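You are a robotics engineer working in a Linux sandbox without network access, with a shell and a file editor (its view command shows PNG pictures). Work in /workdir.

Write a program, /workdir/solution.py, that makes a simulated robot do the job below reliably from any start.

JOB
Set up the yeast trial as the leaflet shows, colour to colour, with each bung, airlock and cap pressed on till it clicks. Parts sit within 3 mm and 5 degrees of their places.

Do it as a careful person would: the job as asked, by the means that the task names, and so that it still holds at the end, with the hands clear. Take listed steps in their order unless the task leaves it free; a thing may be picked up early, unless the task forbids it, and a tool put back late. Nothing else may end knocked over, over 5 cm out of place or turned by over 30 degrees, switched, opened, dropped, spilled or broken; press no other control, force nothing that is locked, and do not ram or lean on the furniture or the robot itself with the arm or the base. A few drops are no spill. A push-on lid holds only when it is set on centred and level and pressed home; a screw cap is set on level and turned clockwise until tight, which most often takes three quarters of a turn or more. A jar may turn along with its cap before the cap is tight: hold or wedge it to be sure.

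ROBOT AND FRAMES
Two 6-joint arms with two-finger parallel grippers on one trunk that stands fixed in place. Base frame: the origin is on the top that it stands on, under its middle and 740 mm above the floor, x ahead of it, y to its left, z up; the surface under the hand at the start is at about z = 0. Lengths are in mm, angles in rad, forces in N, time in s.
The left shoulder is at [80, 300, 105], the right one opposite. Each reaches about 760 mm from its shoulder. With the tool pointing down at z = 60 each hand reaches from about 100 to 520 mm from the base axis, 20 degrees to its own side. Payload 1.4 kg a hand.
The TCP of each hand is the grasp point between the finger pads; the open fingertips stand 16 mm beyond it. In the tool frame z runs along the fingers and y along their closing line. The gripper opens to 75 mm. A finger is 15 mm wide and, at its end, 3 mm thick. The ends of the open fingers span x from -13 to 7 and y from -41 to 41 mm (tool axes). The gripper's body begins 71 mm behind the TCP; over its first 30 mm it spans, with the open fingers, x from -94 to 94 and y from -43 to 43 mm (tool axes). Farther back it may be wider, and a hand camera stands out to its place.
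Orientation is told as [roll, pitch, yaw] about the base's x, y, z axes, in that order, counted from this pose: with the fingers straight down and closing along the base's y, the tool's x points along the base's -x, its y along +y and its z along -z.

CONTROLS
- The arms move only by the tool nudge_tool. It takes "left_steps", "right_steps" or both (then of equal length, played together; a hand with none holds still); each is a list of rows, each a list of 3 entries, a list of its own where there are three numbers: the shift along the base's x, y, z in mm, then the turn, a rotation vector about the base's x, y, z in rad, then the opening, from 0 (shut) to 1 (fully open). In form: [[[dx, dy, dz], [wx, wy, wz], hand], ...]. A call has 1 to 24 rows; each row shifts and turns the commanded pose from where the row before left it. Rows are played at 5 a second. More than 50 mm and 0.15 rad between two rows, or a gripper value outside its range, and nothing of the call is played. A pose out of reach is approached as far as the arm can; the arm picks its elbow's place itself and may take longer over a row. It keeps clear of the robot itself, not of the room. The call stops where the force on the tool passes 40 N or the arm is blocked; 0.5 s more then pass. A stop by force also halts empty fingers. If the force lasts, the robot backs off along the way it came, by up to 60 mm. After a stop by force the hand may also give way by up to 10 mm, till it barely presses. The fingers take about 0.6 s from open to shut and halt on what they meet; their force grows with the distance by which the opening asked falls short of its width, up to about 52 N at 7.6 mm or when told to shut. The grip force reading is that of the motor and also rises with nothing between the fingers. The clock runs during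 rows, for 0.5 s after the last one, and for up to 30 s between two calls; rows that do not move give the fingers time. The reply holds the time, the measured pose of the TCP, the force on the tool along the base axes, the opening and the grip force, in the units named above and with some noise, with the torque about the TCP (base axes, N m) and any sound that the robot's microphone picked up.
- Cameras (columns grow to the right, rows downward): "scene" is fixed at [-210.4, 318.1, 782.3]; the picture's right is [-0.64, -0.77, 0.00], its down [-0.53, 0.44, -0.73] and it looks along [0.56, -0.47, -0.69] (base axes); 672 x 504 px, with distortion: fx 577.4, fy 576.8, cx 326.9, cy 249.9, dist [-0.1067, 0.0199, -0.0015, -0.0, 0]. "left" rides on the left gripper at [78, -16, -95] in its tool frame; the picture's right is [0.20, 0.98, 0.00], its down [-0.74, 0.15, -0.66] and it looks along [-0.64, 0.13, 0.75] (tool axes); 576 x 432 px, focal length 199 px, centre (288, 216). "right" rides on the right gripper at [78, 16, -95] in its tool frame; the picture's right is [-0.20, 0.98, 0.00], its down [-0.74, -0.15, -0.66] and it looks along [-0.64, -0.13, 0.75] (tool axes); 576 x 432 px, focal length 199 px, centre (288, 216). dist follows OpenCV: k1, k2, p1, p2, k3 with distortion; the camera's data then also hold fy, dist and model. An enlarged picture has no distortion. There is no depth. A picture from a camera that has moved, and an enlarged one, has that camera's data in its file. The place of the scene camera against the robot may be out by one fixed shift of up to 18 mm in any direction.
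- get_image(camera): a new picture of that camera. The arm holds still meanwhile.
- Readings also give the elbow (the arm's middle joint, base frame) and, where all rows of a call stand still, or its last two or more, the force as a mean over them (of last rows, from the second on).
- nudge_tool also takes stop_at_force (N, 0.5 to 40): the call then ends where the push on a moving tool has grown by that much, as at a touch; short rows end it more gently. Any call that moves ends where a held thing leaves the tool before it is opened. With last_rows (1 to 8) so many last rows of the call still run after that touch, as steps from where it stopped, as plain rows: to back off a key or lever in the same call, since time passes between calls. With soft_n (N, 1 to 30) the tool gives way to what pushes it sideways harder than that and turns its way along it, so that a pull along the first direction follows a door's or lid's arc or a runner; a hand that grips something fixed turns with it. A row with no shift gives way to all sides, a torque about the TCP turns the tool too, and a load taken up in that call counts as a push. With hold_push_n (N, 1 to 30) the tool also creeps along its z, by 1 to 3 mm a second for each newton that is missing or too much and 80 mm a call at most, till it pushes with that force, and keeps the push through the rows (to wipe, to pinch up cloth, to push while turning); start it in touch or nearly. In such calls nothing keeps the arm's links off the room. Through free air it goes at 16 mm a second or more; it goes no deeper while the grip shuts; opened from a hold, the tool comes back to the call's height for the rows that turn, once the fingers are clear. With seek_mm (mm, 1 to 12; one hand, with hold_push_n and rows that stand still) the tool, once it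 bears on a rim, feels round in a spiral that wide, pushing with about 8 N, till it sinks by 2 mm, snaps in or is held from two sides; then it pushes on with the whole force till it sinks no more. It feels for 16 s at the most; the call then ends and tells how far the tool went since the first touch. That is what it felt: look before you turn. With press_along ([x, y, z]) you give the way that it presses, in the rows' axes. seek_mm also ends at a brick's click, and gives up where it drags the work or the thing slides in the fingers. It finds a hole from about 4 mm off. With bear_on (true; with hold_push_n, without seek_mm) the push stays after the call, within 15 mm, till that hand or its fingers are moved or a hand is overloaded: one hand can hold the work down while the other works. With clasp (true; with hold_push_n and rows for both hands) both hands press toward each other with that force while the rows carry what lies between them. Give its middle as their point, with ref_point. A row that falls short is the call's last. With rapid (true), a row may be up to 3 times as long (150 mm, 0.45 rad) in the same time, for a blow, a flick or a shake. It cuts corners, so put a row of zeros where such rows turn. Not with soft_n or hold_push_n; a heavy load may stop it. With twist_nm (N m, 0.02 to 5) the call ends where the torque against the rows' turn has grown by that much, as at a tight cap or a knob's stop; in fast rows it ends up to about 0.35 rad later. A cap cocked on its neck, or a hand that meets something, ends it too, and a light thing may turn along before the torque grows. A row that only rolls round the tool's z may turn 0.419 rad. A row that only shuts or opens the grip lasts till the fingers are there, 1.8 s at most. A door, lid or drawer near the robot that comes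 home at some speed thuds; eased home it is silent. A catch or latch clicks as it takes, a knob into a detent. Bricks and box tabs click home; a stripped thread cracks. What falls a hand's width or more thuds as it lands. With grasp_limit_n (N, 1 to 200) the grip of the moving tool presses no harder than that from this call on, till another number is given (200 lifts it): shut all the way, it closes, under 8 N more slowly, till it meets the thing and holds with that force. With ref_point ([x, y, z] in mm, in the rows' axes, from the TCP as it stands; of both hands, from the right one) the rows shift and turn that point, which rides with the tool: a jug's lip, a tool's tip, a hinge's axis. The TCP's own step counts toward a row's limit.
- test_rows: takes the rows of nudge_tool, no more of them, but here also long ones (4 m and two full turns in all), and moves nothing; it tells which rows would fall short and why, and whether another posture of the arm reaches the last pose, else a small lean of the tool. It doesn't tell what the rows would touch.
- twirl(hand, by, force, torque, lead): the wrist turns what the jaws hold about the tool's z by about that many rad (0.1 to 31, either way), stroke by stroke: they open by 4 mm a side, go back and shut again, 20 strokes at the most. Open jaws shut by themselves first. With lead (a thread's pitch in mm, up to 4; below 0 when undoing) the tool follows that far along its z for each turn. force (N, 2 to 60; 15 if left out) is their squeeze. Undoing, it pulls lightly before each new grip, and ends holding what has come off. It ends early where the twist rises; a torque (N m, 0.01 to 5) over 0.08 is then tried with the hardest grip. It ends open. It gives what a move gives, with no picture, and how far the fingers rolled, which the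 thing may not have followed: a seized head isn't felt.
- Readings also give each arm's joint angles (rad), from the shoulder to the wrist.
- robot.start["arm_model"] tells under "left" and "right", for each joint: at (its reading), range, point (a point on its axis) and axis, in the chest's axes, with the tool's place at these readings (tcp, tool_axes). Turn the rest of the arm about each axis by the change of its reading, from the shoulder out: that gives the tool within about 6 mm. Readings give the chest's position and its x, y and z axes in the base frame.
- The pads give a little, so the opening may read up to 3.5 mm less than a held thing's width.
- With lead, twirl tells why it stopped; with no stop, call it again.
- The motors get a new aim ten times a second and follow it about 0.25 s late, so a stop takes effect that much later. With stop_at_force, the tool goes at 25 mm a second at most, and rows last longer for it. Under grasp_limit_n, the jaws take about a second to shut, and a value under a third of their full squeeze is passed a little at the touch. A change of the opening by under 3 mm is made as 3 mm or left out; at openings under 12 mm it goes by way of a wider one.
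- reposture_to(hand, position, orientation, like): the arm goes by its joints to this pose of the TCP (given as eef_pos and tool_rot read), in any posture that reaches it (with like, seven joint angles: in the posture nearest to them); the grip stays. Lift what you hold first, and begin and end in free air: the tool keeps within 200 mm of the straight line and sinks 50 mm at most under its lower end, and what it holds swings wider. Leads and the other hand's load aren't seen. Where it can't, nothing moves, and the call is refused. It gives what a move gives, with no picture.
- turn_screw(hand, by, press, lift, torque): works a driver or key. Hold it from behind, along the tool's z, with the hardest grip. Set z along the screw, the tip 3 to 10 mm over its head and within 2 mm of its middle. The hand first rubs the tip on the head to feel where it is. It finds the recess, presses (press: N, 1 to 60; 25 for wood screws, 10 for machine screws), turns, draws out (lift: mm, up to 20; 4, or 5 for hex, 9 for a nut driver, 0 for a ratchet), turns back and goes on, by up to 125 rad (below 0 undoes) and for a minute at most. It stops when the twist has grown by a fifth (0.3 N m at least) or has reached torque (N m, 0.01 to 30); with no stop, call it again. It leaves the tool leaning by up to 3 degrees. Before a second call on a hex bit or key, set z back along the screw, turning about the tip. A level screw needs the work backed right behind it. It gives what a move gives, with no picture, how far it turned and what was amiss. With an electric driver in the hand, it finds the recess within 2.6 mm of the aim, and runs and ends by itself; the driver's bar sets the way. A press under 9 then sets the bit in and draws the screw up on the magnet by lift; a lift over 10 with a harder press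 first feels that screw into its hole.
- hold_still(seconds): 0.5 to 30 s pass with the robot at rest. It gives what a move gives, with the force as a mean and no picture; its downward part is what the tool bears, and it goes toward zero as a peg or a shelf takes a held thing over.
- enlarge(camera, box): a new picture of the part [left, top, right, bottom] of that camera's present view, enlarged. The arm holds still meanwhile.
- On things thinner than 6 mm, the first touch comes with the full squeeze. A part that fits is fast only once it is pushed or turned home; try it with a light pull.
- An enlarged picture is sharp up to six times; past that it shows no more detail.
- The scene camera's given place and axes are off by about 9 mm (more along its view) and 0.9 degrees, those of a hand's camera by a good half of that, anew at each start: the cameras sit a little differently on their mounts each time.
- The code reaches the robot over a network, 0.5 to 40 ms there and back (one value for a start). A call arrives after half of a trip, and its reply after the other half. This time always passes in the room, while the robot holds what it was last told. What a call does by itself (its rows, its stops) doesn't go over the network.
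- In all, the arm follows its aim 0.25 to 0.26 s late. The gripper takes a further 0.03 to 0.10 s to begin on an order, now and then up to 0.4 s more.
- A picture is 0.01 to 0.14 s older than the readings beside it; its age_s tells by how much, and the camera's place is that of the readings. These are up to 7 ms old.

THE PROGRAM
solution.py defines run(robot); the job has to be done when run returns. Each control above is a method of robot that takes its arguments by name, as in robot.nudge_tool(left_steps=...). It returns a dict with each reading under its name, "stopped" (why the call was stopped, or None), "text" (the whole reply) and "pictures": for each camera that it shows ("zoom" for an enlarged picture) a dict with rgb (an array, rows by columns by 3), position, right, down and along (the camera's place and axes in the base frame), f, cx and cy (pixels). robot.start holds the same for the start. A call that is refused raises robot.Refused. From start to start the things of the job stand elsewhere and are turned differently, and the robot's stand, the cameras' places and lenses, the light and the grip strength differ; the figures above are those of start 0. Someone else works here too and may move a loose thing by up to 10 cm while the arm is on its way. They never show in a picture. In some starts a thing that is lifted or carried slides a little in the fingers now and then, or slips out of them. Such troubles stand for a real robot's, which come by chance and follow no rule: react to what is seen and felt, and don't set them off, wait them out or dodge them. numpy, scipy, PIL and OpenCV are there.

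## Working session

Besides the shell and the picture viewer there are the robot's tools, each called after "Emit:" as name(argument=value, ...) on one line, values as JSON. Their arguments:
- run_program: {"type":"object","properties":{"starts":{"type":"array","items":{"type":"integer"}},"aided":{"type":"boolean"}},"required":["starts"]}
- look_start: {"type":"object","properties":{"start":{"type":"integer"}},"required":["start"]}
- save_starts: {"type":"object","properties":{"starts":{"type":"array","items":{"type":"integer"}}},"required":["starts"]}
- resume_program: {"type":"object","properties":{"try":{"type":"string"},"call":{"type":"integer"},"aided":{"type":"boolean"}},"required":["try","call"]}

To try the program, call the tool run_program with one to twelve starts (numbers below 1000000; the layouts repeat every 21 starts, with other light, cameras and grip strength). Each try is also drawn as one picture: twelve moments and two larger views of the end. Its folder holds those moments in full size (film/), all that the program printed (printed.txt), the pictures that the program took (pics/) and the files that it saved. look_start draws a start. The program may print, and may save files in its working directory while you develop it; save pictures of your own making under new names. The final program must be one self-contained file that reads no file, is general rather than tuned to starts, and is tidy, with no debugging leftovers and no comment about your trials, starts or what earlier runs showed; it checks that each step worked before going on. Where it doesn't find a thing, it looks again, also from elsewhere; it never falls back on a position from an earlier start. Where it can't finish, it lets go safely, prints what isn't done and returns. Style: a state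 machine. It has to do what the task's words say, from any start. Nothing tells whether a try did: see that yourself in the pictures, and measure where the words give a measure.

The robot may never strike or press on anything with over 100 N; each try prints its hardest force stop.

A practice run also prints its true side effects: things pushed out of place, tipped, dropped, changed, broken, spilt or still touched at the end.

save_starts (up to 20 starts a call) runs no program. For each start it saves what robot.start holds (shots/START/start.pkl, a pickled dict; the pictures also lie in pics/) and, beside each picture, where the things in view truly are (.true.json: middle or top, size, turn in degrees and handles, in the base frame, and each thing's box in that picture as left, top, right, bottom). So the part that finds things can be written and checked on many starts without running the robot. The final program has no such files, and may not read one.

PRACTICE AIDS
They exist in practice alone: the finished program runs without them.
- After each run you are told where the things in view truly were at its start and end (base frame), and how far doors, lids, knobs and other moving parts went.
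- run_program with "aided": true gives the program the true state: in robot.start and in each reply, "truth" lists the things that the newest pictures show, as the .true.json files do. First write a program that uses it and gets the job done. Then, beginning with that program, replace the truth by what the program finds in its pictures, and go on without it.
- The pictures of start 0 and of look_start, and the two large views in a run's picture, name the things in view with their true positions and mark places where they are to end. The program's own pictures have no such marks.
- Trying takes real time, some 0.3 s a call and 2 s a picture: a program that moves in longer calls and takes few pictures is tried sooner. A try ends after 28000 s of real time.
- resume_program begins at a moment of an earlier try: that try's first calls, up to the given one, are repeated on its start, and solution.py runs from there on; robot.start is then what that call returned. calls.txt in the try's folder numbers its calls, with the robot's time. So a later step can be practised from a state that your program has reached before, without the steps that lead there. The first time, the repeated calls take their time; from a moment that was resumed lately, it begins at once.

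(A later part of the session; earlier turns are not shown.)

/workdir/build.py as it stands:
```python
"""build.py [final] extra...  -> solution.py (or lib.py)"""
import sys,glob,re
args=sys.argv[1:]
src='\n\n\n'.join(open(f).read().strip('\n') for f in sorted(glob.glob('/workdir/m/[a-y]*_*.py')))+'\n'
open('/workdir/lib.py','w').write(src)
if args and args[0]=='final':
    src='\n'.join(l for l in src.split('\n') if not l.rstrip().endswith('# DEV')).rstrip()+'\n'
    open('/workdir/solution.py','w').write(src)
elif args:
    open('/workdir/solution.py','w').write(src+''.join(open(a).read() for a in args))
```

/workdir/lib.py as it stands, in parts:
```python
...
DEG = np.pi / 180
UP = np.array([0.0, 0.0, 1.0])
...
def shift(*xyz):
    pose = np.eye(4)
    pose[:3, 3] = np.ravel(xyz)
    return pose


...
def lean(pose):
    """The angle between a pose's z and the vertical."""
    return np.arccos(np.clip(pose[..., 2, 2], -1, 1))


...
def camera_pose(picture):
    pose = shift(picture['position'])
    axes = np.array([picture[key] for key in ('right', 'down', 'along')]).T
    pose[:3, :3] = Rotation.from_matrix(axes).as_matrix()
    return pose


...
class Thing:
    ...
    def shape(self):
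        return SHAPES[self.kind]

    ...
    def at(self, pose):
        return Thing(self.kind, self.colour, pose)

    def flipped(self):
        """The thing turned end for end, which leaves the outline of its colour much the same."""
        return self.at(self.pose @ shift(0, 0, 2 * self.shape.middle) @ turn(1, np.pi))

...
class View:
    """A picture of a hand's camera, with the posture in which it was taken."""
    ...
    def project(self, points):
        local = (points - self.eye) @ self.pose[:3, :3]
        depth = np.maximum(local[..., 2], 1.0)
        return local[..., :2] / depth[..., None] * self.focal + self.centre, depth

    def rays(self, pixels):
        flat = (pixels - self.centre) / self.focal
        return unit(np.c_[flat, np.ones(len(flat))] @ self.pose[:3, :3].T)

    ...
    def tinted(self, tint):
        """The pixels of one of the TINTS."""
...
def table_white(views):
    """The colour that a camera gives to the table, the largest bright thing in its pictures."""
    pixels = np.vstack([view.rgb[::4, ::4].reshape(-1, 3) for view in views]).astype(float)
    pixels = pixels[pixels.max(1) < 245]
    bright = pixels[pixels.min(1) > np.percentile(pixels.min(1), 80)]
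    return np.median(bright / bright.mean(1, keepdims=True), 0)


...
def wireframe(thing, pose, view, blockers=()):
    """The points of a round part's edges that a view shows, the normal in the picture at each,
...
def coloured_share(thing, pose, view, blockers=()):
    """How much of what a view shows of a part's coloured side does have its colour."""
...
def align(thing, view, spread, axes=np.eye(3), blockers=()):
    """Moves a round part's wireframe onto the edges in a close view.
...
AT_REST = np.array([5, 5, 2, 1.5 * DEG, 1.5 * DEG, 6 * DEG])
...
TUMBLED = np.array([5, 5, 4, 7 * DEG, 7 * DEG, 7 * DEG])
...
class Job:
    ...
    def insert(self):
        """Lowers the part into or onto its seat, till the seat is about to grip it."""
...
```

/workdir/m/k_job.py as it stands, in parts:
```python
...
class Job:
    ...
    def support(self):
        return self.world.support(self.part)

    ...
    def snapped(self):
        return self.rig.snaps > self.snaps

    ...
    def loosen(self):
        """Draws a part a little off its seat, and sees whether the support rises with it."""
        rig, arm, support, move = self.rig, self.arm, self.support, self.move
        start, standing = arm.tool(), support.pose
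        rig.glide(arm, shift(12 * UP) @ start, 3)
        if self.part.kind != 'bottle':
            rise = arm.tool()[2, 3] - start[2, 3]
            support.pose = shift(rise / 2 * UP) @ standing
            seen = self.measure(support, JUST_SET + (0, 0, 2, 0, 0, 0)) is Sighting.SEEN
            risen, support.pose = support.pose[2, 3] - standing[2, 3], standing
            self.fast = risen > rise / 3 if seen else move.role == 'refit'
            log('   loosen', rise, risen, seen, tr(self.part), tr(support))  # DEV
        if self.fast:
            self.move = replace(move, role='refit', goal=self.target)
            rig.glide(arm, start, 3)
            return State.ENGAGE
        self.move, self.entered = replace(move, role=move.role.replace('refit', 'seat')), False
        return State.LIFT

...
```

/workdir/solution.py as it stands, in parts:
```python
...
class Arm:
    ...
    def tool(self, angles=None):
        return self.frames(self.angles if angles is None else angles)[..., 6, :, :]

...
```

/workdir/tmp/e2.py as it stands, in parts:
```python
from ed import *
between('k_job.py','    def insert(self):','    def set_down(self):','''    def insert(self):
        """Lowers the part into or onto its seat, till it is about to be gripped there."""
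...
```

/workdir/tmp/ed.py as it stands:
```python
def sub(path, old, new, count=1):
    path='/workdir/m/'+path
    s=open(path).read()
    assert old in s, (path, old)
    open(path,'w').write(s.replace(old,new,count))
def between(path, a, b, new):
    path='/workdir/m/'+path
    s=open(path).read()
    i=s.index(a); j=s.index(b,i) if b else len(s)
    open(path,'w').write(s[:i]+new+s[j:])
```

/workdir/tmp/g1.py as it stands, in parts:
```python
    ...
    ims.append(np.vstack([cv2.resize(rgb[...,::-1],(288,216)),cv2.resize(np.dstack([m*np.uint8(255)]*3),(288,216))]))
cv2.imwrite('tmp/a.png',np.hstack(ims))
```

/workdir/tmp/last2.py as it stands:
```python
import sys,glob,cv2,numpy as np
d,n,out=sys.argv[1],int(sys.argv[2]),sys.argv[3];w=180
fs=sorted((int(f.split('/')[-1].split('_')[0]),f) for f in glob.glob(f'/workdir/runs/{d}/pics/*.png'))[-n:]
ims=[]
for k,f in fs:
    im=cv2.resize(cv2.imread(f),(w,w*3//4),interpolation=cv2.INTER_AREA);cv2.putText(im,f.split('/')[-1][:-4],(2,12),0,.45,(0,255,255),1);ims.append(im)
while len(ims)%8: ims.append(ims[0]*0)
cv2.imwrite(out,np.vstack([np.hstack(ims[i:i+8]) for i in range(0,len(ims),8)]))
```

```bash
cd /workdir && python3 build.py && cat > tmp/cap1.py <<'E'
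import sys,json,glob
sys.path.insert(0,'/workdir')
from lib import *
from types import SimpleNamespace as NS
d='runs/059_start8416/pics/'
def load(n):
    f=glob.glob(d+f'{n:03d}_*.png')[0]
    p=json.load(open(f[:-4]+'.json'));p['rgb']=cv2.imread(f)[...,::-1].copy();return p
wide=[NS(rgb=load(int(f.split('/')[-1].split('_')[0]))['rgb']) for f in sorted(glob.glob(d+'0*_right.png'))[:12]]
white=table_white(wide);print(white)
def mk(p):
    v=View.__new__(View);v.arm=NS(white=white,held=None);v.rgb=p['rgb'];v.focal=p['f'];v.centre=np.array([p['cx'],p['cy']])
    v.size=np.array(v.rgb.shape[1::-1]);v.pose=camera_pose(p);v.eye=v.pose[:3,3];v.cache={'hidden':np.zeros(v.rgb.shape[:2],np.uint8)};return v
ims=[]
for n in (962,1009,1059,1064):
    v=mk(load(n))
    hsv=cv2.cvtColor(v.rgb,cv2.COLOR_RGB2HSV);m=(hsv[...,1]>130).astype(np.uint8)
    k,l,st,c=cv2.connectedComponentsWithStats(m);b=1+st[1:,4].argmax()
    px=np.array([st[b,0]+st[b,2]/2,st[b,1]+st[b,3]/2]);ray=v.rays(px[None])[0]
    depth=40.8*v.focal/st[b,2];mid=v.eye+ray*depth/(ray@v.pose[:3,2])
    up=Thing('cap','yellow',shift(mid-8*UP))
    print(n,'mid',mid.round(),'tinted share',(v.tinted('yellow')[l==b]).mean().round(2))
    im=v.rgb.copy()
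    for name,t,col in (('upright',up,(255,0,0)),('flipped',up.flipped(),(0,255,0))):
        for sp in (AT_REST,TUMBLED):
            pose,e=align(t,v,sp);pts,_,ins=wireframe(t,pose,v)
            print('  ',name,'edges %.2f colour %.2f insight %.2f lean %.0f'%(e,coloured_share(t,pose,v),ins,lean(pose)/DEG),(t.at(pose).middle-mid).round(1))
        for q in v.project(pts)[0]: cv2.circle(im,q.astype(int).tolist(),1,col,-1)
    ims.append(np.vstack([cv2.resize(im,(360,270)),cv2.resize(v.tinted('yellow')[:,:v.rgb.shape[1]]*255,(360,270))[...,None].repeat(3,2)]))
cv2.imwrite('tmp/a.png',np.hstack(ims)[...,::-1])
E
./py tmp/cap1.py
```

```text
[1.07692308 1.01669449 0.90766781]
962 mid [499. -89.  18.] tinted share 0.99
   upright edges 0.65 colour 1.00 insight 0.95 lean 7 [ 3.7  1.4 -3.9]
   upright edges 0.64 colour 1.00 insight 0.95 lean 7 [ 3.7  1.4 -4. ]
   flipped edges 0.85 colour 1.00 insight 0.92 lean 173 [ 3.8  1.4 -5.2]
   flipped edges 0.85 colour 1.00 insight 0.93 lean 173 [ 4.   1.5 -5.4]
1009 mid [ 492. -112.   18.] tinted share 1.0
   upright edges 0.73 colour 1.00 insight 0.91 lean 1 [ 0.6 -5.2 -1.8]
   upright edges 0.73 colour 1.00 insight 0.91 lean 1 [ 0.6 -5.1 -1.7]
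   flipped edges 0.91 colour 1.00 insight 0.87 lean 179 [ 0.5 -4.9 -2.4]
   flipped edges 0.91 colour 1.00 insight 0.87 lean 179 [ 0.5 -4.8 -2.4]
1059 mid [ 495. -104.   26.] tinted share 1.0
   upright edges 0.63 colour 1.00 insight 1.00 lean 6 [ 2.1  7.2 -1. ]
   upright edges 0.62 colour 1.00 insight 1.00 lean 6 [ 2.2  7.3 -1. ]
   flipped edges 0.84 colour 1.00 insight 1.00 lean 174 [ 2.1  6.7 -1.5]
   flipped edges 0.85 colour 1.00 insight 1.00 lean 173 [ 2.1  6.8 -1.6]
1064 mid [ 493. -106.   26.] tinted share 0.99
   upright edges 0.65 colour 1.00 insight 1.00 lean 5 [ 2.1  8.3 -0.2]
   upright edges 0.66 colour 1.00 insight 1.00 lean 5 [ 2.2  8.5 -0.2]
   flipped edges 0.79 colour 1.00 insight 1.00 lean 174 [ 2.   7.7 -0.7]
   flipped edges 0.81 colour 1.00 insight 1.00 lean 174 [ 2.   7.7 -0.8]
```

View /workdir/tmp/a.png

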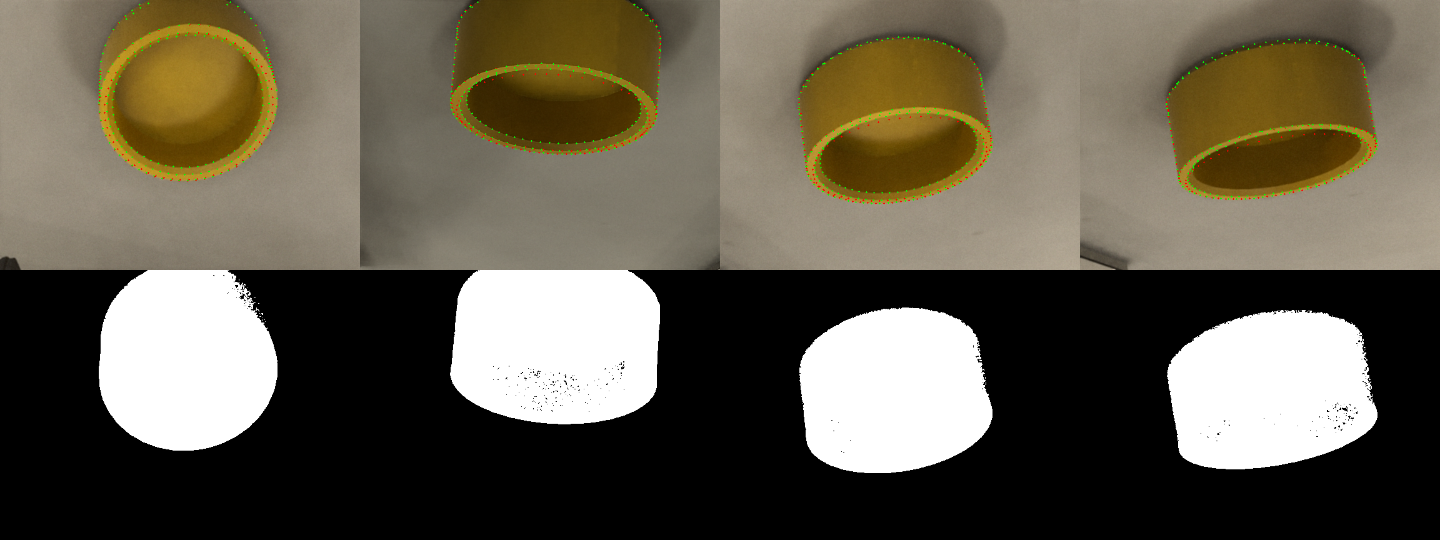

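```bash
cd /workdir && grep -n 'def loosen' -A22 m/k_job.py && cat > tmp/e.py <<'E'
from ed import *
sub('k_job.py', """        start, standing = arm.tool(), support.pose
""", """        start, standing = arm.tool(), support.pose
        on_rim = self.part.kind == 'cap' and move.role == 'seat' and not self.snapped()
""")
sub('k_job.py', """        if self.part.kind != 'bottle':
            rise = """, """        if self.part.kind != 'bottle' and not on_rim:
            rise = """)
E
PYTHONPATH=tmp python3 tmp/e.py && grep -n "'refit'\|'seat'" m/g_plan.py m/j_grasp.py && python3 build.py final && python3 tmp/lint.py 100 && cp solution.py tmp/final_060.py && diff tmp/final_053.py solution.py
```

```text
285:    def loosen(self):
286-        """Draws a part a little off its seat, and sees whether the support rises with it."""
287-        rig, arm, support, move = self.rig, self.arm, self.support, self.move
288-        start, standing = arm.tool(), support.pose
289-        rig.glide(arm, shift(12 * UP) @ start, 3)
290-        if self.part.kind != 'bottle':
291-            rise = arm.tool()[2, 3] - start[2, 3]
292-            support.pose = shift(rise / 2 * UP) @ standing
293-            seen = self.measure(support, JUST_SET + (0, 0, 2, 0, 0, 0)) is Sighting.SEEN
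294-            risen, support.pose = support.pose[2, 3] - standing[2, 3], standing
295-            self.fast = risen > rise / 3 if seen else move.role == 'refit'
296-            log('   loosen', rise, risen, seen, tr(self.part), tr(support))  # DEV
297-        if self.fast:
298-            self.move = replace(move, role='refit', goal=self.target)
299-            rig.glide(arm, start, 3)
300-            return State.ENGAGE
301-        self.move, self.entered = replace(move, role=move.role.replace('refit', 'seat')), False
302-        return State.LIFT
303-
304-    def carry(self):
305-        arm, part, move = self.arm, self.part, self.move
306-        stance = self.stance(move.goal, move.role)
307-        if stance is None:
m/j_grasp.py:66:    """The ways in which an arm can 'take', 'leave' or 'seat' a part in one pose."""
m/j_grasp.py:80:        push = max(3, part.shape.force * (role == 'seat'))
m/j_grasp.py:87:        if role == 'seat':
m/j_grasp.py:121:        seating = self.role == 'seat'
m/j_grasp.py:142:    """A plan to take a part with one arm and to 'seat', 'refit' or 'leave' it at a goal."""
m/j_grasp.py:219:    role = 'take' if np.isinf(world.gap(part)) else 'seat'
m/j_grasp.py:222:        return cheapest(pair_up(take, take.elsewhere(seat, 'seat')) for take in takes)
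m/j_grasp.py:224:    return stance and Move(0.0, part, stance, seat, 'refit')
m/j_grasp.py:240:    seats = firm_stances(later, part, later.seat(part), 'seat')
2415 lines
long Counter()
never read ['_', '__init__', '__str__', 'approach', 'carry', 'check', 'choose', 'engage', 'finish', 'grip', 'insert', 'let_go', 'lift', 'line_up', 'loosen', 'press', 'recover', 'release', 'set_down', 'survey']
undefined {'trouble', 'refusal'}
2206a2207
>         on_rim = self.part.kind == 'cap' and move.role == 'seat' and not self.snapped()
2208c2209
<         if self.part.kind != 'bottle':
---
>         if self.part.kind != 'bottle' and not on_rim:
```

Emit:
run_program(starts=[8416,9466,9451,9453,9455,9458,9459,9461,9463,9465,9468,9470])

```text
start 8416: the program ran to its end; ended at 1381 s after 1063 calls; force stops 0; side effects: none; picture: runs/060_start8416/film.png
truly, at the start (base frame, mm): red trial bottle middle [342.0, 35.0, 64.0], turned 129.0 degrees; yellow trial bottle middle [495.0, -104.0, 64.0], turned -126.0 degrees; blue trial bottle middle [399.0, 141.0, 64.0], turned -30.0 degrees; red bung middle [231.0, -128.0, 14.0], turned -173.0 degrees; red airlock middle [511.0, -320.0, 17.0], turned 72.0 degrees; red dust cap middle [317.0, -533.0, 8.0], turned 109.0 degrees; yellow bung middle [214.0, 76.0, 14.0], turned -39.0 degrees; yellow airlock middle [487.0, -196.0, 17.0], turned -9.0 degrees; yellow dust cap middle [590.0, -504.0, 8.0], turned 94.0 degrees; blue bung middle [531.0, 21.0, 14.0], turned -149.0 degrees; blue airlock middle [531.0, -478.0, 17.0], turned 88.0 degrees; blue dust cap middle [302.0, -207.0, 8.0], turned 63.0 degrees; airlock stand middle [450.0, -490.0, 14.0], turned -90.0 degrees; leaflet middle [674.0, -200.0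, 133.0], turned -90.0 degrees
truly, at the end (base frame, mm): red trial bottle middle [370.0, -103.0, 72.0], turned 100.0 degrees; yellow trial bottle middle [371.0, -199.0, 72.0], turned 95.0 degrees; blue trial bottle middle [372.0, -295.0, 72.0], turned 75.0 degrees; red bung middle [370.0, -103.0, 136.0], turned 100.0 degrees; red airlock middle [370.0, -103.0, 170.0], turned 176.0 degrees; red dust cap middle [370.0, -103.0, 211.0], turned -89.0 degrees; yellow bung middle [371.0, -199.0, 136.0], turned -175.0 degrees; yellow airlock middle [371.0, -198.0, 170.0], turned 165.0 degrees; yellow dust cap middle [371.0, -198.0, 211.0], turned 124.0 degrees; blue bung middle [372.0, -295.0, 136.0], turned 75.0 degrees; blue airlock middle [372.0, -295.0, 170.0], turned -153.0 degrees; blue dust cap middle [371.0, -295.0, 211.0], turned 57.0 degrees; airlock stand middle [450.0, -490.0, 14.0], turned -90.0 degrees
LIFT: the blue bottle did not come away
CARRY: the right arm was stopped on its way
APPROACH: the left arm cannot reach there
APPROACH: the left arm cannot reach there
APPROACH: the blue cap is not where it was
APPROACH: the blue cap is not where it was
The yeast trial is set up.

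start 9466: the program ran to its end; ended at 1082 s after 844 calls; force stops 0; side effects: none; picture: runs/060_start9466/film.png
truly, at the start (base frame, mm): red trial bottle middle [342.0, 35.0, 64.0], turned 129.0 degrees; yellow trial bottle middle [495.0, -104.0, 64.0], turned -126.0 degrees; blue trial bottle middle [399.0, 141.0, 64.0], turned -30.0 degrees; red bung middle [231.0, -128.0, 14.0], turned -173.0 degrees; red airlock middle [511.0, -320.0, 17.0], turned 72.0 degrees; red dust cap middle [317.0, -533.0, 8.0], turned 109.0 degrees; yellow bung middle [214.0, 76.0, 14.0], turned -39.0 degrees; yellow airlock middle [487.0, -196.0, 17.0], turned -9.0 degrees; yellow dust cap middle [590.0, -504.0, 8.0], turned 94.0 degrees; blue bung middle [531.0, 21.0, 14.0], turned -149.0 degrees; blue airlock middle [531.0, -478.0, 17.0], turned 88.0 degrees; blue dust cap middle [302.0, -207.0, 8.0], turned 63.0 degrees; airlock stand middle [450.0, -490.0, 14.0], turned -90.0 degrees; leaflet middle [674.0, -200.0, 133.0], turned -90.0 degrees
truly, at the end (base frame, mm): red trial bottle middle [372.0, -105.0, 72.0], turned 102.0 degrees; yellow trial bottle middle [372.0, -199.0, 72.0], turned 132.0 degrees; blue trial bottle middle [371.0, -294.0, 72.0], turned -147.0 degrees; red bung middle [372.0, -105.0, 136.0], turned 102.0 degrees; red airlock middle [372.0, -105.0, 170.0], turned 170.0 degrees; red dust cap middle [372.0, -105.0, 211.0], turned -131.0 degrees; yellow bung middle [372.0, -199.0, 136.0], turned -138.0 degrees; yellow airlock middle [372.0, -199.0, 170.0], turned 178.0 degrees; yellow dust cap middle [372.0, -199.0, 211.0], turned 117.0 degrees; blue bung middle [371.0, -294.0, 136.0], turned 123.0 degrees; blue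 airlock middle [371.0, -294.0, 170.0], turned 174.0 degrees; blue dust cap middle [371.0, -294.0, 211.0], turned 50.0 degrees; airlock stand middle [450.0, -490.0, 14.0], turned -90.0 degrees
The yeast trial is set up.

start 9451: the program ran to its end; ended at 919 s after 730 calls; force stops 0; side effects: none; picture: runs/060_start9451/film.png
truly, at the start (base frame, mm): red trial bottle middle [516.0, 386.0, 64.0], turned -146.0 degrees; yellow trial bottle middle [497.0, 33.0, 64.0], turned -107.0 degrees; blue trial bottle middle [170.0, 42.0, 64.0], turned 61.0 degrees; red bung middle [423.0, 197.0, 14.0], turned -18.0 degrees; red airlock middle [379.0, -209.0, 17.0], turned -94.0 degrees; red dust cap middle [217.0, -69.0, 8.0], turned 32.0 degrees; yellow bung middle [320.0, 320.0, 14.0], turned 117.0 degrees; yellow airlock middle [226.0, -321.0, 17.0], turned 173.0 degrees; yellow dust cap middle [492.0, -137.0, 8.0], turned -133.0 degrees; blue bung middle [241.0, 343.0, 14.0], turned 56.0 degrees; blue airlock middle [372.0, -285.0, 17.0], turned -60.0 degrees; airlock stand middle [450.0, -290.0, 14.0], turned -90.0 degrees; leaflet middle [650.0, -23.0, 133.0], turned -90.0 degrees
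truly, at the end (base frame, mm): red trial bottle middle [372.0, 97.0, 72.0], turned 135.0 degrees; yellow trial bottle middle [371.0, -1.0, 72.0], turned -94.0 degrees; blue trial bottle middle [369.0, -95.0, 72.0], turned 23.0 degrees; red bung middle [372.0, 97.0, 136.0], turned -45.0 degrees; red airlock middle [372.0, 97.0, 170.0], turned 44.0 degrees; red dust cap middle [372.0, 97.0, 211.0], turned 58.0 degrees; yellow bung middle [371.0, -1.0, 136.0], turned -4.0 degrees; yellow airlock middle [371.0, -1.0, 170.0], turned 173.0 degrees; yellow dust cap middle [371.0, -1.0, 211.0], turned -133.0 degrees; blue bung middle [369.0, -95.0, 136.0], turned 23.0 degrees; blue airlock middle [369.0, -95.0, 170.0], turned 129.0 degrees; blue dust cap middle [369.0, -95.0, 211.0], turned -31.0 degrees
The yeast trial is set up.

start 9453: the program ran to its end; ended at 1005 s after 761 calls; force stops 0; side effects: none; picture: runs/060_start9453/film.png
truly, at the start (base frame, mm): red trial bottle middle [417.0, 229.0, 64.0], turned 53.0 degrees; yellow trial bottle middle [455.0, 90.0, 64.0], turned -70.0 degrees; blue trial bottle middle [488.0, -45.0, 64.0], turned -136.0 degrees; red bung middle [379.0, 82.0, 14.0], turned -85.0 degrees; red airlock middle [326.0, -544.0, 17.0], turned -5.0 degrees; red dust cap middle [320.0, -609.0, 8.0], turned -32.0 degrees; yellow bung middle [279.0, 16.0, 14.0], turned 68.0 degrees; yellow airlock middle [239.0, -278.0, 17.0], turned -39.0 degrees; yellow dust cap middle [263.0, -128.0, 8.0], turned 2.0 degrees; blue bung middle [267.0, 104.0, 14.0], turned 108.0 degrees; blue airlock middle [457.0, -283.0, 17.0], turned 110.0 degrees; blue dust cap middle [501.0, -165.0, 8.0], turned -131.0 degrees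; airlock stand middle [450.0, -490.0, 14.0], turned -90.0 degrees; leaflet middle [658.0, -305.0, 133.0], turned -87.0 degrees
truly, at the end (base frame, mm): red trial bottle middle [370.0, -104.0, 72.0], turned -63.0 degrees; yellow trial bottle middle [371.0, -199.0, 72.0], turned -112.0 degrees; blue trial bottle middle [371.0, -294.0, 72.0], turned -169.0 degrees; red bung middle [370.0, -104.0, 136.0], turned -153.0 degrees; red airlock middle [370.0, -104.0, 170.0], turned -160.0 degrees; red dust cap middle [370.0, -104.0, 211.0], turned 35.0 degrees; yellow bung middle [371.0, -199.0, 136.0], turned -22.0 degrees; yellow airlock middle [371.0, -199.0, 170.0], turned 178.0 degrees; yellow dust cap middle [371.0, -199.0, 211.0], turned 38.0 degrees; blue bung middle [371.0, -294.0, 136.0], turned 11.0 degrees; blue airlock middle [371.0, -294.0, 170.0], turned -139.0 degrees; blue dust cap middle [371.0, -294.0, 211.0], turned 164.0 degrees
The yeast trial is set up.

start 9455: the program ran to its end; ended at 1079 s after 838 calls; force stops 0; side effects: none; picture: runs/060_start9455/film.png
truly, at the start (base frame, mm): red trial bottle middle [242.0, 81.0, 64.0], turned -156.0 degrees; yellow trial bottle middle [276.0, -174.0, 64.0], turned -104.0 degrees; blue trial bottle middle [494.0, -267.0, 64.0], turned 122.0 degrees; red bung middle [506.0, -44.0, 14.0], turned -30.0 degrees; red airlock middle [382.0, -431.0, 17.0], turned -131.0 degrees; red dust cap middle [306.0, -539.0, 8.0], turned -110.0 degrees; yellow bung middle [532.0, 193.0, 14.0], turned 109.0 degrees; yellow airlock middle [266.0, -626.0, 17.0], turned 3.0 degrees; yellow dust cap middle [543.0, -469.0, 8.0], turned 6.0 degrees; blue bung middle [414.0, 66.0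, 14.0], turned 160.0 degrees; blue airlock middle [239.0, -410.0, 17.0], turned 16.0 degrees; blue dust cap middle [194.0, -213.0, 8.0], turned -83.0 degrees; airlock stand middle [450.0, -490.0, 14.0], turned -90.0 degrees
truly, at the end (base frame, mm): red trial bottle middle [370.0, -103.0, 72.0], turned 69.0 degrees; yellow trial bottle middle [371.0, -199.0, 72.0], turned -80.0 degrees; blue trial bottle middle [371.0, -294.0, 72.0], turned 68.0 degrees; red bung middle [370.0, -104.0, 136.0], turned -111.0 degrees; red airlock middle [369.0, -104.0, 170.0], turned 175.0 degrees; red dust cap middle [369.0, -104.0, 211.0], turned -109.0 degrees; yellow bung middle [371.0, -199.0, 136.0], turned 10.0 degrees; yellow airlock middle [371.0, -199.0, 170.0], turned 168.0 degrees; yellow dust cap middle [371.0, -199.0, 211.0], turned -4.0 degrees; blue bung middle [371.0, -294.0, 136.0], turned -22.0 degrees; blue airlock middle [371.0, -294.0, 170.0], turned -154.0 degrees; blue dust cap middle [371.0, -293.0, 211.0], turned -55.0 degrees; airlock stand middle [450.0, -490.0, 14.0], turned -90.0 degrees
The yeast trial is set up.

start 9458: the program ran to its end; ended at 1652 s after 995 calls; force stops 0; side effects: none; picture: runs/060_start9458/film.png
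truly, at the start (base frame, mm): red trial bottle middle [164.0, 26.0, 64.0], turned -115.0 degrees; yellow trial bottle middle [-3.0, 165.0, 64.0], turned -108.0 degrees; blue trial bottle middle [357.0, -39.0, 64.0], turned 169.0 degrees; red bung middle [80.0, -75.0, 14.0], turned -41.0 degrees; red airlock middle [498.0, 200.0, 17.0], turned 139.0 degrees; red dust cap middle [755.0, 243.0, 8.0], turned -24.0 degrees; yellow bung middle [250.0, -140.0, 14.0], turned 160.0 degrees; yellow airlock middle [716.0, -58.0, 17.0], turned 124.0 degrees; yellow dust cap middle [473.0, -41.0, 8.0], turned -65.0 degrees; blue bung middle [333.0, 226.0, 14.0], turned 130.0 degrees; blue airlock middle [415.0, -131.0, 17.0], turned -22.0 degrees; blue dust cap middle [572.0, -34.0, 8.0], turned -148.0 degrees; leaflet middle [403.0, 374.0, 133.0], turned 1.0 degrees; airlock stand middle [690.0, 150.0, 14.0], turned 0.0 degrees
truly, at the end (base frame, mm): red trial bottle middle [305.0, 70.0, 72.0], turned -173.0 degrees; yellow trial bottle middle [400.0, 71.0, 72.0], turned 146.0 degrees; blue trial bottle middle [496.0, 70.0, 72.0], turned 120.0 degrees; red bung middle [305.0, 70.0, 136.0], turned -173.0 degrees; red airlock middle [304.0, 71.0, 170.0], turned 157.0 degrees; red dust cap middle [304.0, 71.0, 211.0], turned -116.0 degrees; yellow bung middle [400.0, 71.0, 136.0], turned 146.0 degrees; yellow airlock middle [787.0, -19.0, 17.0], turned -158.0 degrees; yellow dust cap middle [473.0, -41.0, 8.0], turned -65.0 degrees; blue bung middle [496.0, 70.0, 136.0], turned 30.0 degrees; blue airlock middle [496.0, 70.0, 170.0], turned 89.0 degrees; blue dust cap middle [496.0, 70.0, 211.0], turned -94.0 degrees; leaflet middle [403.0, 374.0, 133.0], turned 1.0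 degrees
GRIP: the fingers missed the yellow airlock
GRIP: the fingers missed the yellow airlock
GRIP: the right arm met something
GRIP: the fingers missed the yellow airlock
GRIP: the left arm met something
Not in place: yellow airlock, yellow cap

start 9459: the program ran to its end; ended at 1143 s after 872 calls; force stops 0; side effects: none; picture: runs/060_start9459/film.png
truly, at the start (base frame, mm): red trial bottle middle [381.0, -60.0, 64.0], turned 131.0 degrees; yellow trial bottle middle [182.0, 54.0, 64.0], turned 79.0 degrees; blue trial bottle middle [286.0, 25.0, 64.0], turned -83.0 degrees; red bung middle [312.0, 190.0, 14.0], turned 150.0 degrees; red airlock middle [469.0, -102.0, 17.0], turned 123.0 degrees; red dust cap middle [366.0, -349.0, 8.0], turned 132.0 degrees; yellow bung middle [62.0, 93.0, 14.0], turned 122.0 degrees; yellow airlock middle [282.0, -446.0, 17.0], turned 62.0 degrees; yellow dust cap middle [270.0, -269.0, 8.0], turned 25.0 degrees; blue bung middle [225.0, -174.0, 14.0], turned 109.0 degrees; blue airlock middle [442.0, -161.0, 17.0], turned -24.0 degrees; blue dust cap middle [561.0, -507.0, 8.0], turned -105.0 degrees; airlock stand middle [594.0, -311.0, 14.0], turned -45.0 degrees; leaflet middle [550.0, 27.0, 133.0], turned -48.0 degrees
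truly, at the end (base frame, mm): red trial bottle middle [266.0, -94.0, 72.0], turned 141.0 degrees; yellow trial bottle middle [332.0, -163.0, 72.0], turned -9.0 degrees; blue trial bottle middle [400.0, -230.0, 72.0], turned 166.0 degrees; red bung middle [266.0, -94.0, 136.0], turned 51.0 degrees; red airlock middle [266.0, -94.0, 170.0], turned -175.0 degrees; red dust cap middle [265.0, -94.0, 211.0], turned 121.0 degrees; yellow bung middle [332.0, -163.0, 136.0], turned 171.0 degrees; yellow airlock middle [332.0, -163.0, 170.0], turned -119.0 degrees; yellow dust cap middle [332.0, -163.0, 211.0], turned -20.0 degrees; blue bung middle [399.0, -230.0, 136.0], turned -14.0 degrees; blue dust cap middle [399.0, -231.0, 211.0], turned -71.0 degrees
CARRY: the left arm was stopped on its way
The yeast trial is set up.

start 9461: the program ran to its end; ended at 1334 s after 961 calls; force stops 0; side effects: none; picture: runs/060_start9461/film.png
truly, at the start (base frame, mm): red trial bottle middle [411.0, 103.0, 64.0], turned -49.0 degrees; yellow trial bottle middle [214.0, -253.0, 64.0], turned -119.0 degrees; blue trial bottle middle [276.0, 204.0, 64.0], turned 60.0 degrees; red bung middle [136.0, 6.0, 14.0], turned -28.0 degrees; red airlock middle [491.0, -28.0, 17.0], turned 167.0 degrees; yellow bung middle [388.0, -290.0, 14.0], turned -139.0 degrees; yellow airlock middle [563.0, -135.0, 17.0], turned 111.0 degrees; yellow dust cap middle [607.0, -67.0, 8.0], turned -158.0 degrees; blue bung middle [194.0, 138.0, 14.0], turned 139.0 degrees; blue airlock middle [757.0, -342.0, 17.0], turned -155.0 degrees; blue dust cap middle [605.0, -311.0, 8.0], turned 84.0 degrees; airlock stand middle [665.0, -240.0, 14.0], turned -45.0 degrees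; leaflet middle [618.0, 123.0, 133.0], turned -45.0 degrees
truly, at the end (base frame, mm): red trial bottle middle [336.0, -23.0, 72.0], turned -117.0 degrees; yellow trial bottle middle [403.0, -91.0, 72.0], turned -67.0 degrees; blue trial bottle middle [470.0, -158.0, 72.0], turned -78.0 degrees; red bung middle [336.0, -23.0, 136.0], turned -117.0 degrees; red airlock middle [336.0, -23.0, 170.0], turned -165.0 degrees; red dust cap middle [336.0, -23.0, 211.0], turned 55.0 degrees; yellow bung middle [403.0, -91.0, 136.0], turned -157.0 degrees; yellow airlock middle [403.0, -91.0, 170.0], turned 150.0 degrees; yellow dust cap middle [404.0, -91.0, 211.0], turned -149.0 degrees; blue bung middle [470.0, -158.0, 136.0], turned 12.0 degrees; blue airlock middle [470.0, -158.0, 170.0], turned -34.0 degrees; blue dust cap middle [470.0, -158.0, 211.0], turned 103.0 degrees
CARRY: the yellow airlock cannot be put there the way it is held
GRIP: the fingers missed the blue airlock
APPROACH: the red airlock is not where it was
The yeast trial is set up.

start 9463: the program ran to its end; ended at 1186 s after 887 calls; force stops 0; side effects: none; picture: runs/060_start9463/film.png
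truly, at the start (base frame, mm): red trial bottle middle [274.0, 360.0, 64.0], turned 97.0 degrees; yellow trial bottle middle [60.0, 112.0, 64.0], turned -94.0 degrees; blue trial bottle middle [366.0, 48.0, 64.0], turned 70.0 degrees; red bung middle [192.0, -11.0, 14.0], turned -117.0 degrees; red airlock middle [738.0, -345.0, 17.0], turned 165.0 degrees; red dust cap middle [615.0, -350.0, 8.0], turned -160.0 degrees; yellow bung middle [331.0, -168.0, 14.0], turned 4.0 degrees; yellow airlock middle [453.0, -354.0, 17.0], turned 179.0 degrees; yellow dust cap middle [389.0, -283.0, 8.0], turned -166.0 degrees; blue bung middle [376.0, 253.0, 14.0], turned -95.0 degrees; blue airlock middle [493.0, -54.0, 17.0], turned 131.0 degrees; blue dust cap middle [258.0, -263.0, 8.0], turned 22.0 degrees; airlock stand middle [665.0, -240.0, 14.0], turned -45.0 degrees; leaflet middle [650.0, 28.0, 133.0], turned -53.0 degrees
truly, at the end (base frame, mm): red trial bottle middle [336.0, -23.0, 72.0], turned 9.0 degrees; yellow trial bottle middle [403.0, -90.0, 72.0], turned 116.0 degrees; blue trial bottle middle [469.0, -159.0, 72.0], turned 83.0 degrees; red bung middle [336.0, -23.0, 136.0], turned -171.0 degrees; red airlock middle [336.0, -22.0, 170.0], turned 140.0 degrees; red dust cap middle [335.0, -22.0, 211.0], turned -92.0 degrees; yellow bung middle [403.0, -90.0, 136.0], turned -64.0 degrees; yellow airlock middle [403.0, -90.0, 170.0], turned -116.0 degrees; yellow dust cap middle [403.0, -90.0, 211.0], turned -91.0 degrees; blue bung middle [469.0, -159.0, 136.0], turned 173.0 degrees; blue airlock middle [469.0, -159.0, 170.0], turned -99.0 degrees; blue dust cap middle [469.0, -159.0, 211.0], turned 91.0 degrees
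CARRY: the right arm was stopped on its way
The yeast trial is set up.

start 9465: the program ran to its end; ended at 997 s after 778 calls; force stops 0; side effects: none; picture: runs/060_start9465/film.png
truly, at the start (base frame, mm): red trial bottle middle [382.0, 121.0, 64.0], turned 53.0 degrees; yellow trial bottle middle [499.0, 16.0, 64.0], turned -35.0 degrees; blue trial bottle middle [90.0, 95.0, 64.0], turned -171.0 degrees; red bung middle [485.0, -84.0, 14.0], turned 169.0 degrees; red airlock middle [286.0, -535.0, 17.0], turned -96.0 degrees; red dust cap middle [522.0, -316.0, 8.0], turned -24.0 degrees; yellow bung middle [250.0, 108.0, 14.0], turned -163.0 degrees; yellow airlock middle [315.0, -423.0, 17.0], turned 96.0 degrees; yellow dust cap middle [170.0, -329.0, 8.0], turned -2.0 degrees; blue bung middle [241.0, 3.0, 14.0], turned -45.0 degrees; blue airlock middle [522.0, -439.0, 17.0], turned 101.0 degrees; blue dust cap middle [510.0, -230.0, 8.0], turned 176.0 degrees; airlock stand middle [450.0, -490.0, 14.0], turned -90.0 degrees
truly, at the end (base frame, mm): red trial bottle middle [369.0, -103.0, 72.0], turned 18.0 degrees; yellow trial bottle middle [371.0, -200.0, 72.0], turned -128.0 degrees; blue trial bottle middle [370.0, -294.0, 72.0], turned 93.0 degrees; red bung middle [369.0, -103.0, 136.0], turned -162.0 degrees; red airlock middle [368.0, -103.0, 170.0], turned -169.0 degrees; red dust cap middle [368.0, -104.0, 211.0], turned -7.0 degrees; yellow bung middle [371.0, -200.0, 136.0], turned 52.0 degrees; yellow airlock middle [371.0, -200.0, 170.0], turned 164.0 degrees; yellow dust cap middle [371.0, -200.0, 211.0], turned 137.0 degrees; blue bung middle [370.0, -294.0, 136.0], turned -177.0 degrees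; blue airlock middle [370.0, -294.0, 170.0], turned -142.0 degrees; blue dust cap middle [370.0, -294.0, 211.0], turned 120.0 degrees; airlock stand middle [450.0, -490.0, 14.0], turned -90.0 degrees
The yeast trial is set up.

start 9468: the program ran to its end; ended at 1261 s after 977 calls; force stops 0; side effects: none; picture: runs/060_start9468/film.png
truly, at the start (base frame, mm): red trial bottle middle [127.0, -14.0, 64.0], turned -71.0 degrees; yellow trial bottle middle [476.0, -152.0, 64.0], turned 176.0 degrees; blue trial bottle middle [143.0, -203.0, 64.0], turned 121.0 degrees; red bung middle [213.0, 74.0, 14.0], turned 80.0 degrees; red airlock middle [345.0, -417.0, 17.0], turned -128.0 degrees; red dust cap middle [156.0, -597.0, 8.0], turned -176.0 degrees; yellow bung middle [226.0, -192.0, 14.0], turned 17.0 degrees; yellow airlock middle [375.0, -283.0, 40.0], turned 16.0 degrees; yellow dust cap middle [238.0, -600.0, 8.0], turned 96.0 degrees; blue bung middle [594.0, -4.0, 14.0], turned 172.0 degrees; blue airlock middle [401.0, -637.0, 17.0], turned -16.0 degrees; blue dust cap middle [258.0, -342.0, 8.0], turned -62.0 degrees; leaflet middle [623.0, -280.0, 133.0], turned -90.0 degrees; airlock stand middle [450.0, -490.0, 14.0], turned -90.0 degrees
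truly, at the end (base frame, mm): red trial bottle middle [369.0, -106.0, 72.0], turned -99.0 degrees; yellow trial bottle middle [372.0, -199.0, 72.0], turned 99.0 degrees; blue trial bottle middle [371.0, -296.0, 72.0], turned 116.0 degrees; red bung middle [369.0, -106.0, 136.0], turned -9.0 degrees; red airlock middle [369.0, -106.0, 170.0], turned -179.0 degrees; red dust cap middle [369.0, -106.0, 211.0], turned -136.0 degrees; yellow bung middle [372.0, -199.0, 136.0], turned 9.0 degrees; yellow airlock middle [371.0, -198.0, 170.0], turned 25.0 degrees; yellow dust cap middle [371.0, -198.0, 211.0], turned 120.0 degrees; blue bung middle [371.0, -296.0, 136.0], turned -64.0 degrees; blue airlock middle [371.0, -296.0, 170.0], turned -126.0 degrees; blue dust cap middle [371.0, -296.0, 211.0], turned -116.0 degrees
The yeast trial is set up.

start 9470: the program ran to its end; ended at 968 s after 748 calls; force stops 0; side effects: none; picture: runs/060_start9470/film.png
truly, at the start (base frame, mm): red trial bottle middle [612.0, 179.0, 64.0], turned -135.0 degrees; yellow trial bottle middle [250.0, -8.0, 64.0], turned -110.0 degrees; blue trial bottle middle [478.0, 144.0, 64.0], turned -134.0 degrees; red bung middle [238.0, 344.0, 14.0], turned -70.0 degrees; red airlock middle [290.0, -248.0, 17.0], turned -78.0 degrees; red dust cap middle [521.0, -376.0, 8.0], turned -92.0 degrees; yellow bung middle [497.0, -106.0, 14.0], turned 65.0 degrees; yellow airlock middle [201.0, -302.0, 17.0], turned -29.0 degrees; yellow dust cap middle [200.0, -92.0, 8.0], turned 168.0 degrees; blue bung middle [251.0, 95.0, 14.0], turned -96.0 degrees; blue airlock middle [329.0, -380.0, 17.0], turned 46.0 degrees; blue dust cap middle [167.0, -469.0,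 8.0], turned 17.0 degrees; airlock stand middle [450.0, -390.0, 14.0], turned -90.0 degrees; leaflet middle [660.0, -119.0, 133.0], turned -92.0 degrees
truly, at the end (base frame, mm): red trial bottle middle [369.0, -6.0, 72.0], turned 171.0 degrees; yellow trial bottle middle [369.0, -98.0, 72.0], turned 168.0 degrees; blue trial bottle middle [369.0, -195.0, 72.0], turned -168.0 degrees; red bung middle [369.0, -6.0, 136.0], turned -99.0 degrees; red airlock middle [369.0, -6.0, 170.0], turned -114.0 degrees; red dust cap middle [369.0, -6.0, 211.0], turned -49.0 degrees; yellow bung middle [369.0, -98.0, 136.0], turned -12.0 degrees; yellow airlock middle [368.0, -98.0, 170.0], turned 142.0 degrees; yellow dust cap middle [368.0, -98.0, 211.0], turned 76.0 degrees; blue bung middle [368.0, -195.0, 136.0], turned -168.0 degrees; blue airlock middle [368.0, -195.0, 170.0], turned 163.0 degrees; blue dust cap middle [368.0, -195.0, 211.0], turned 29.0 degrees
The yeast trial is set up.
```

```bash
cd /workdir; ./py tmp/last2.py 060_start8416 72 tmp/a.png; ls runs/060_start9458/pics/*.png | wc -l; ./zm 060_start9458 0-330 160
```

```text
191
```

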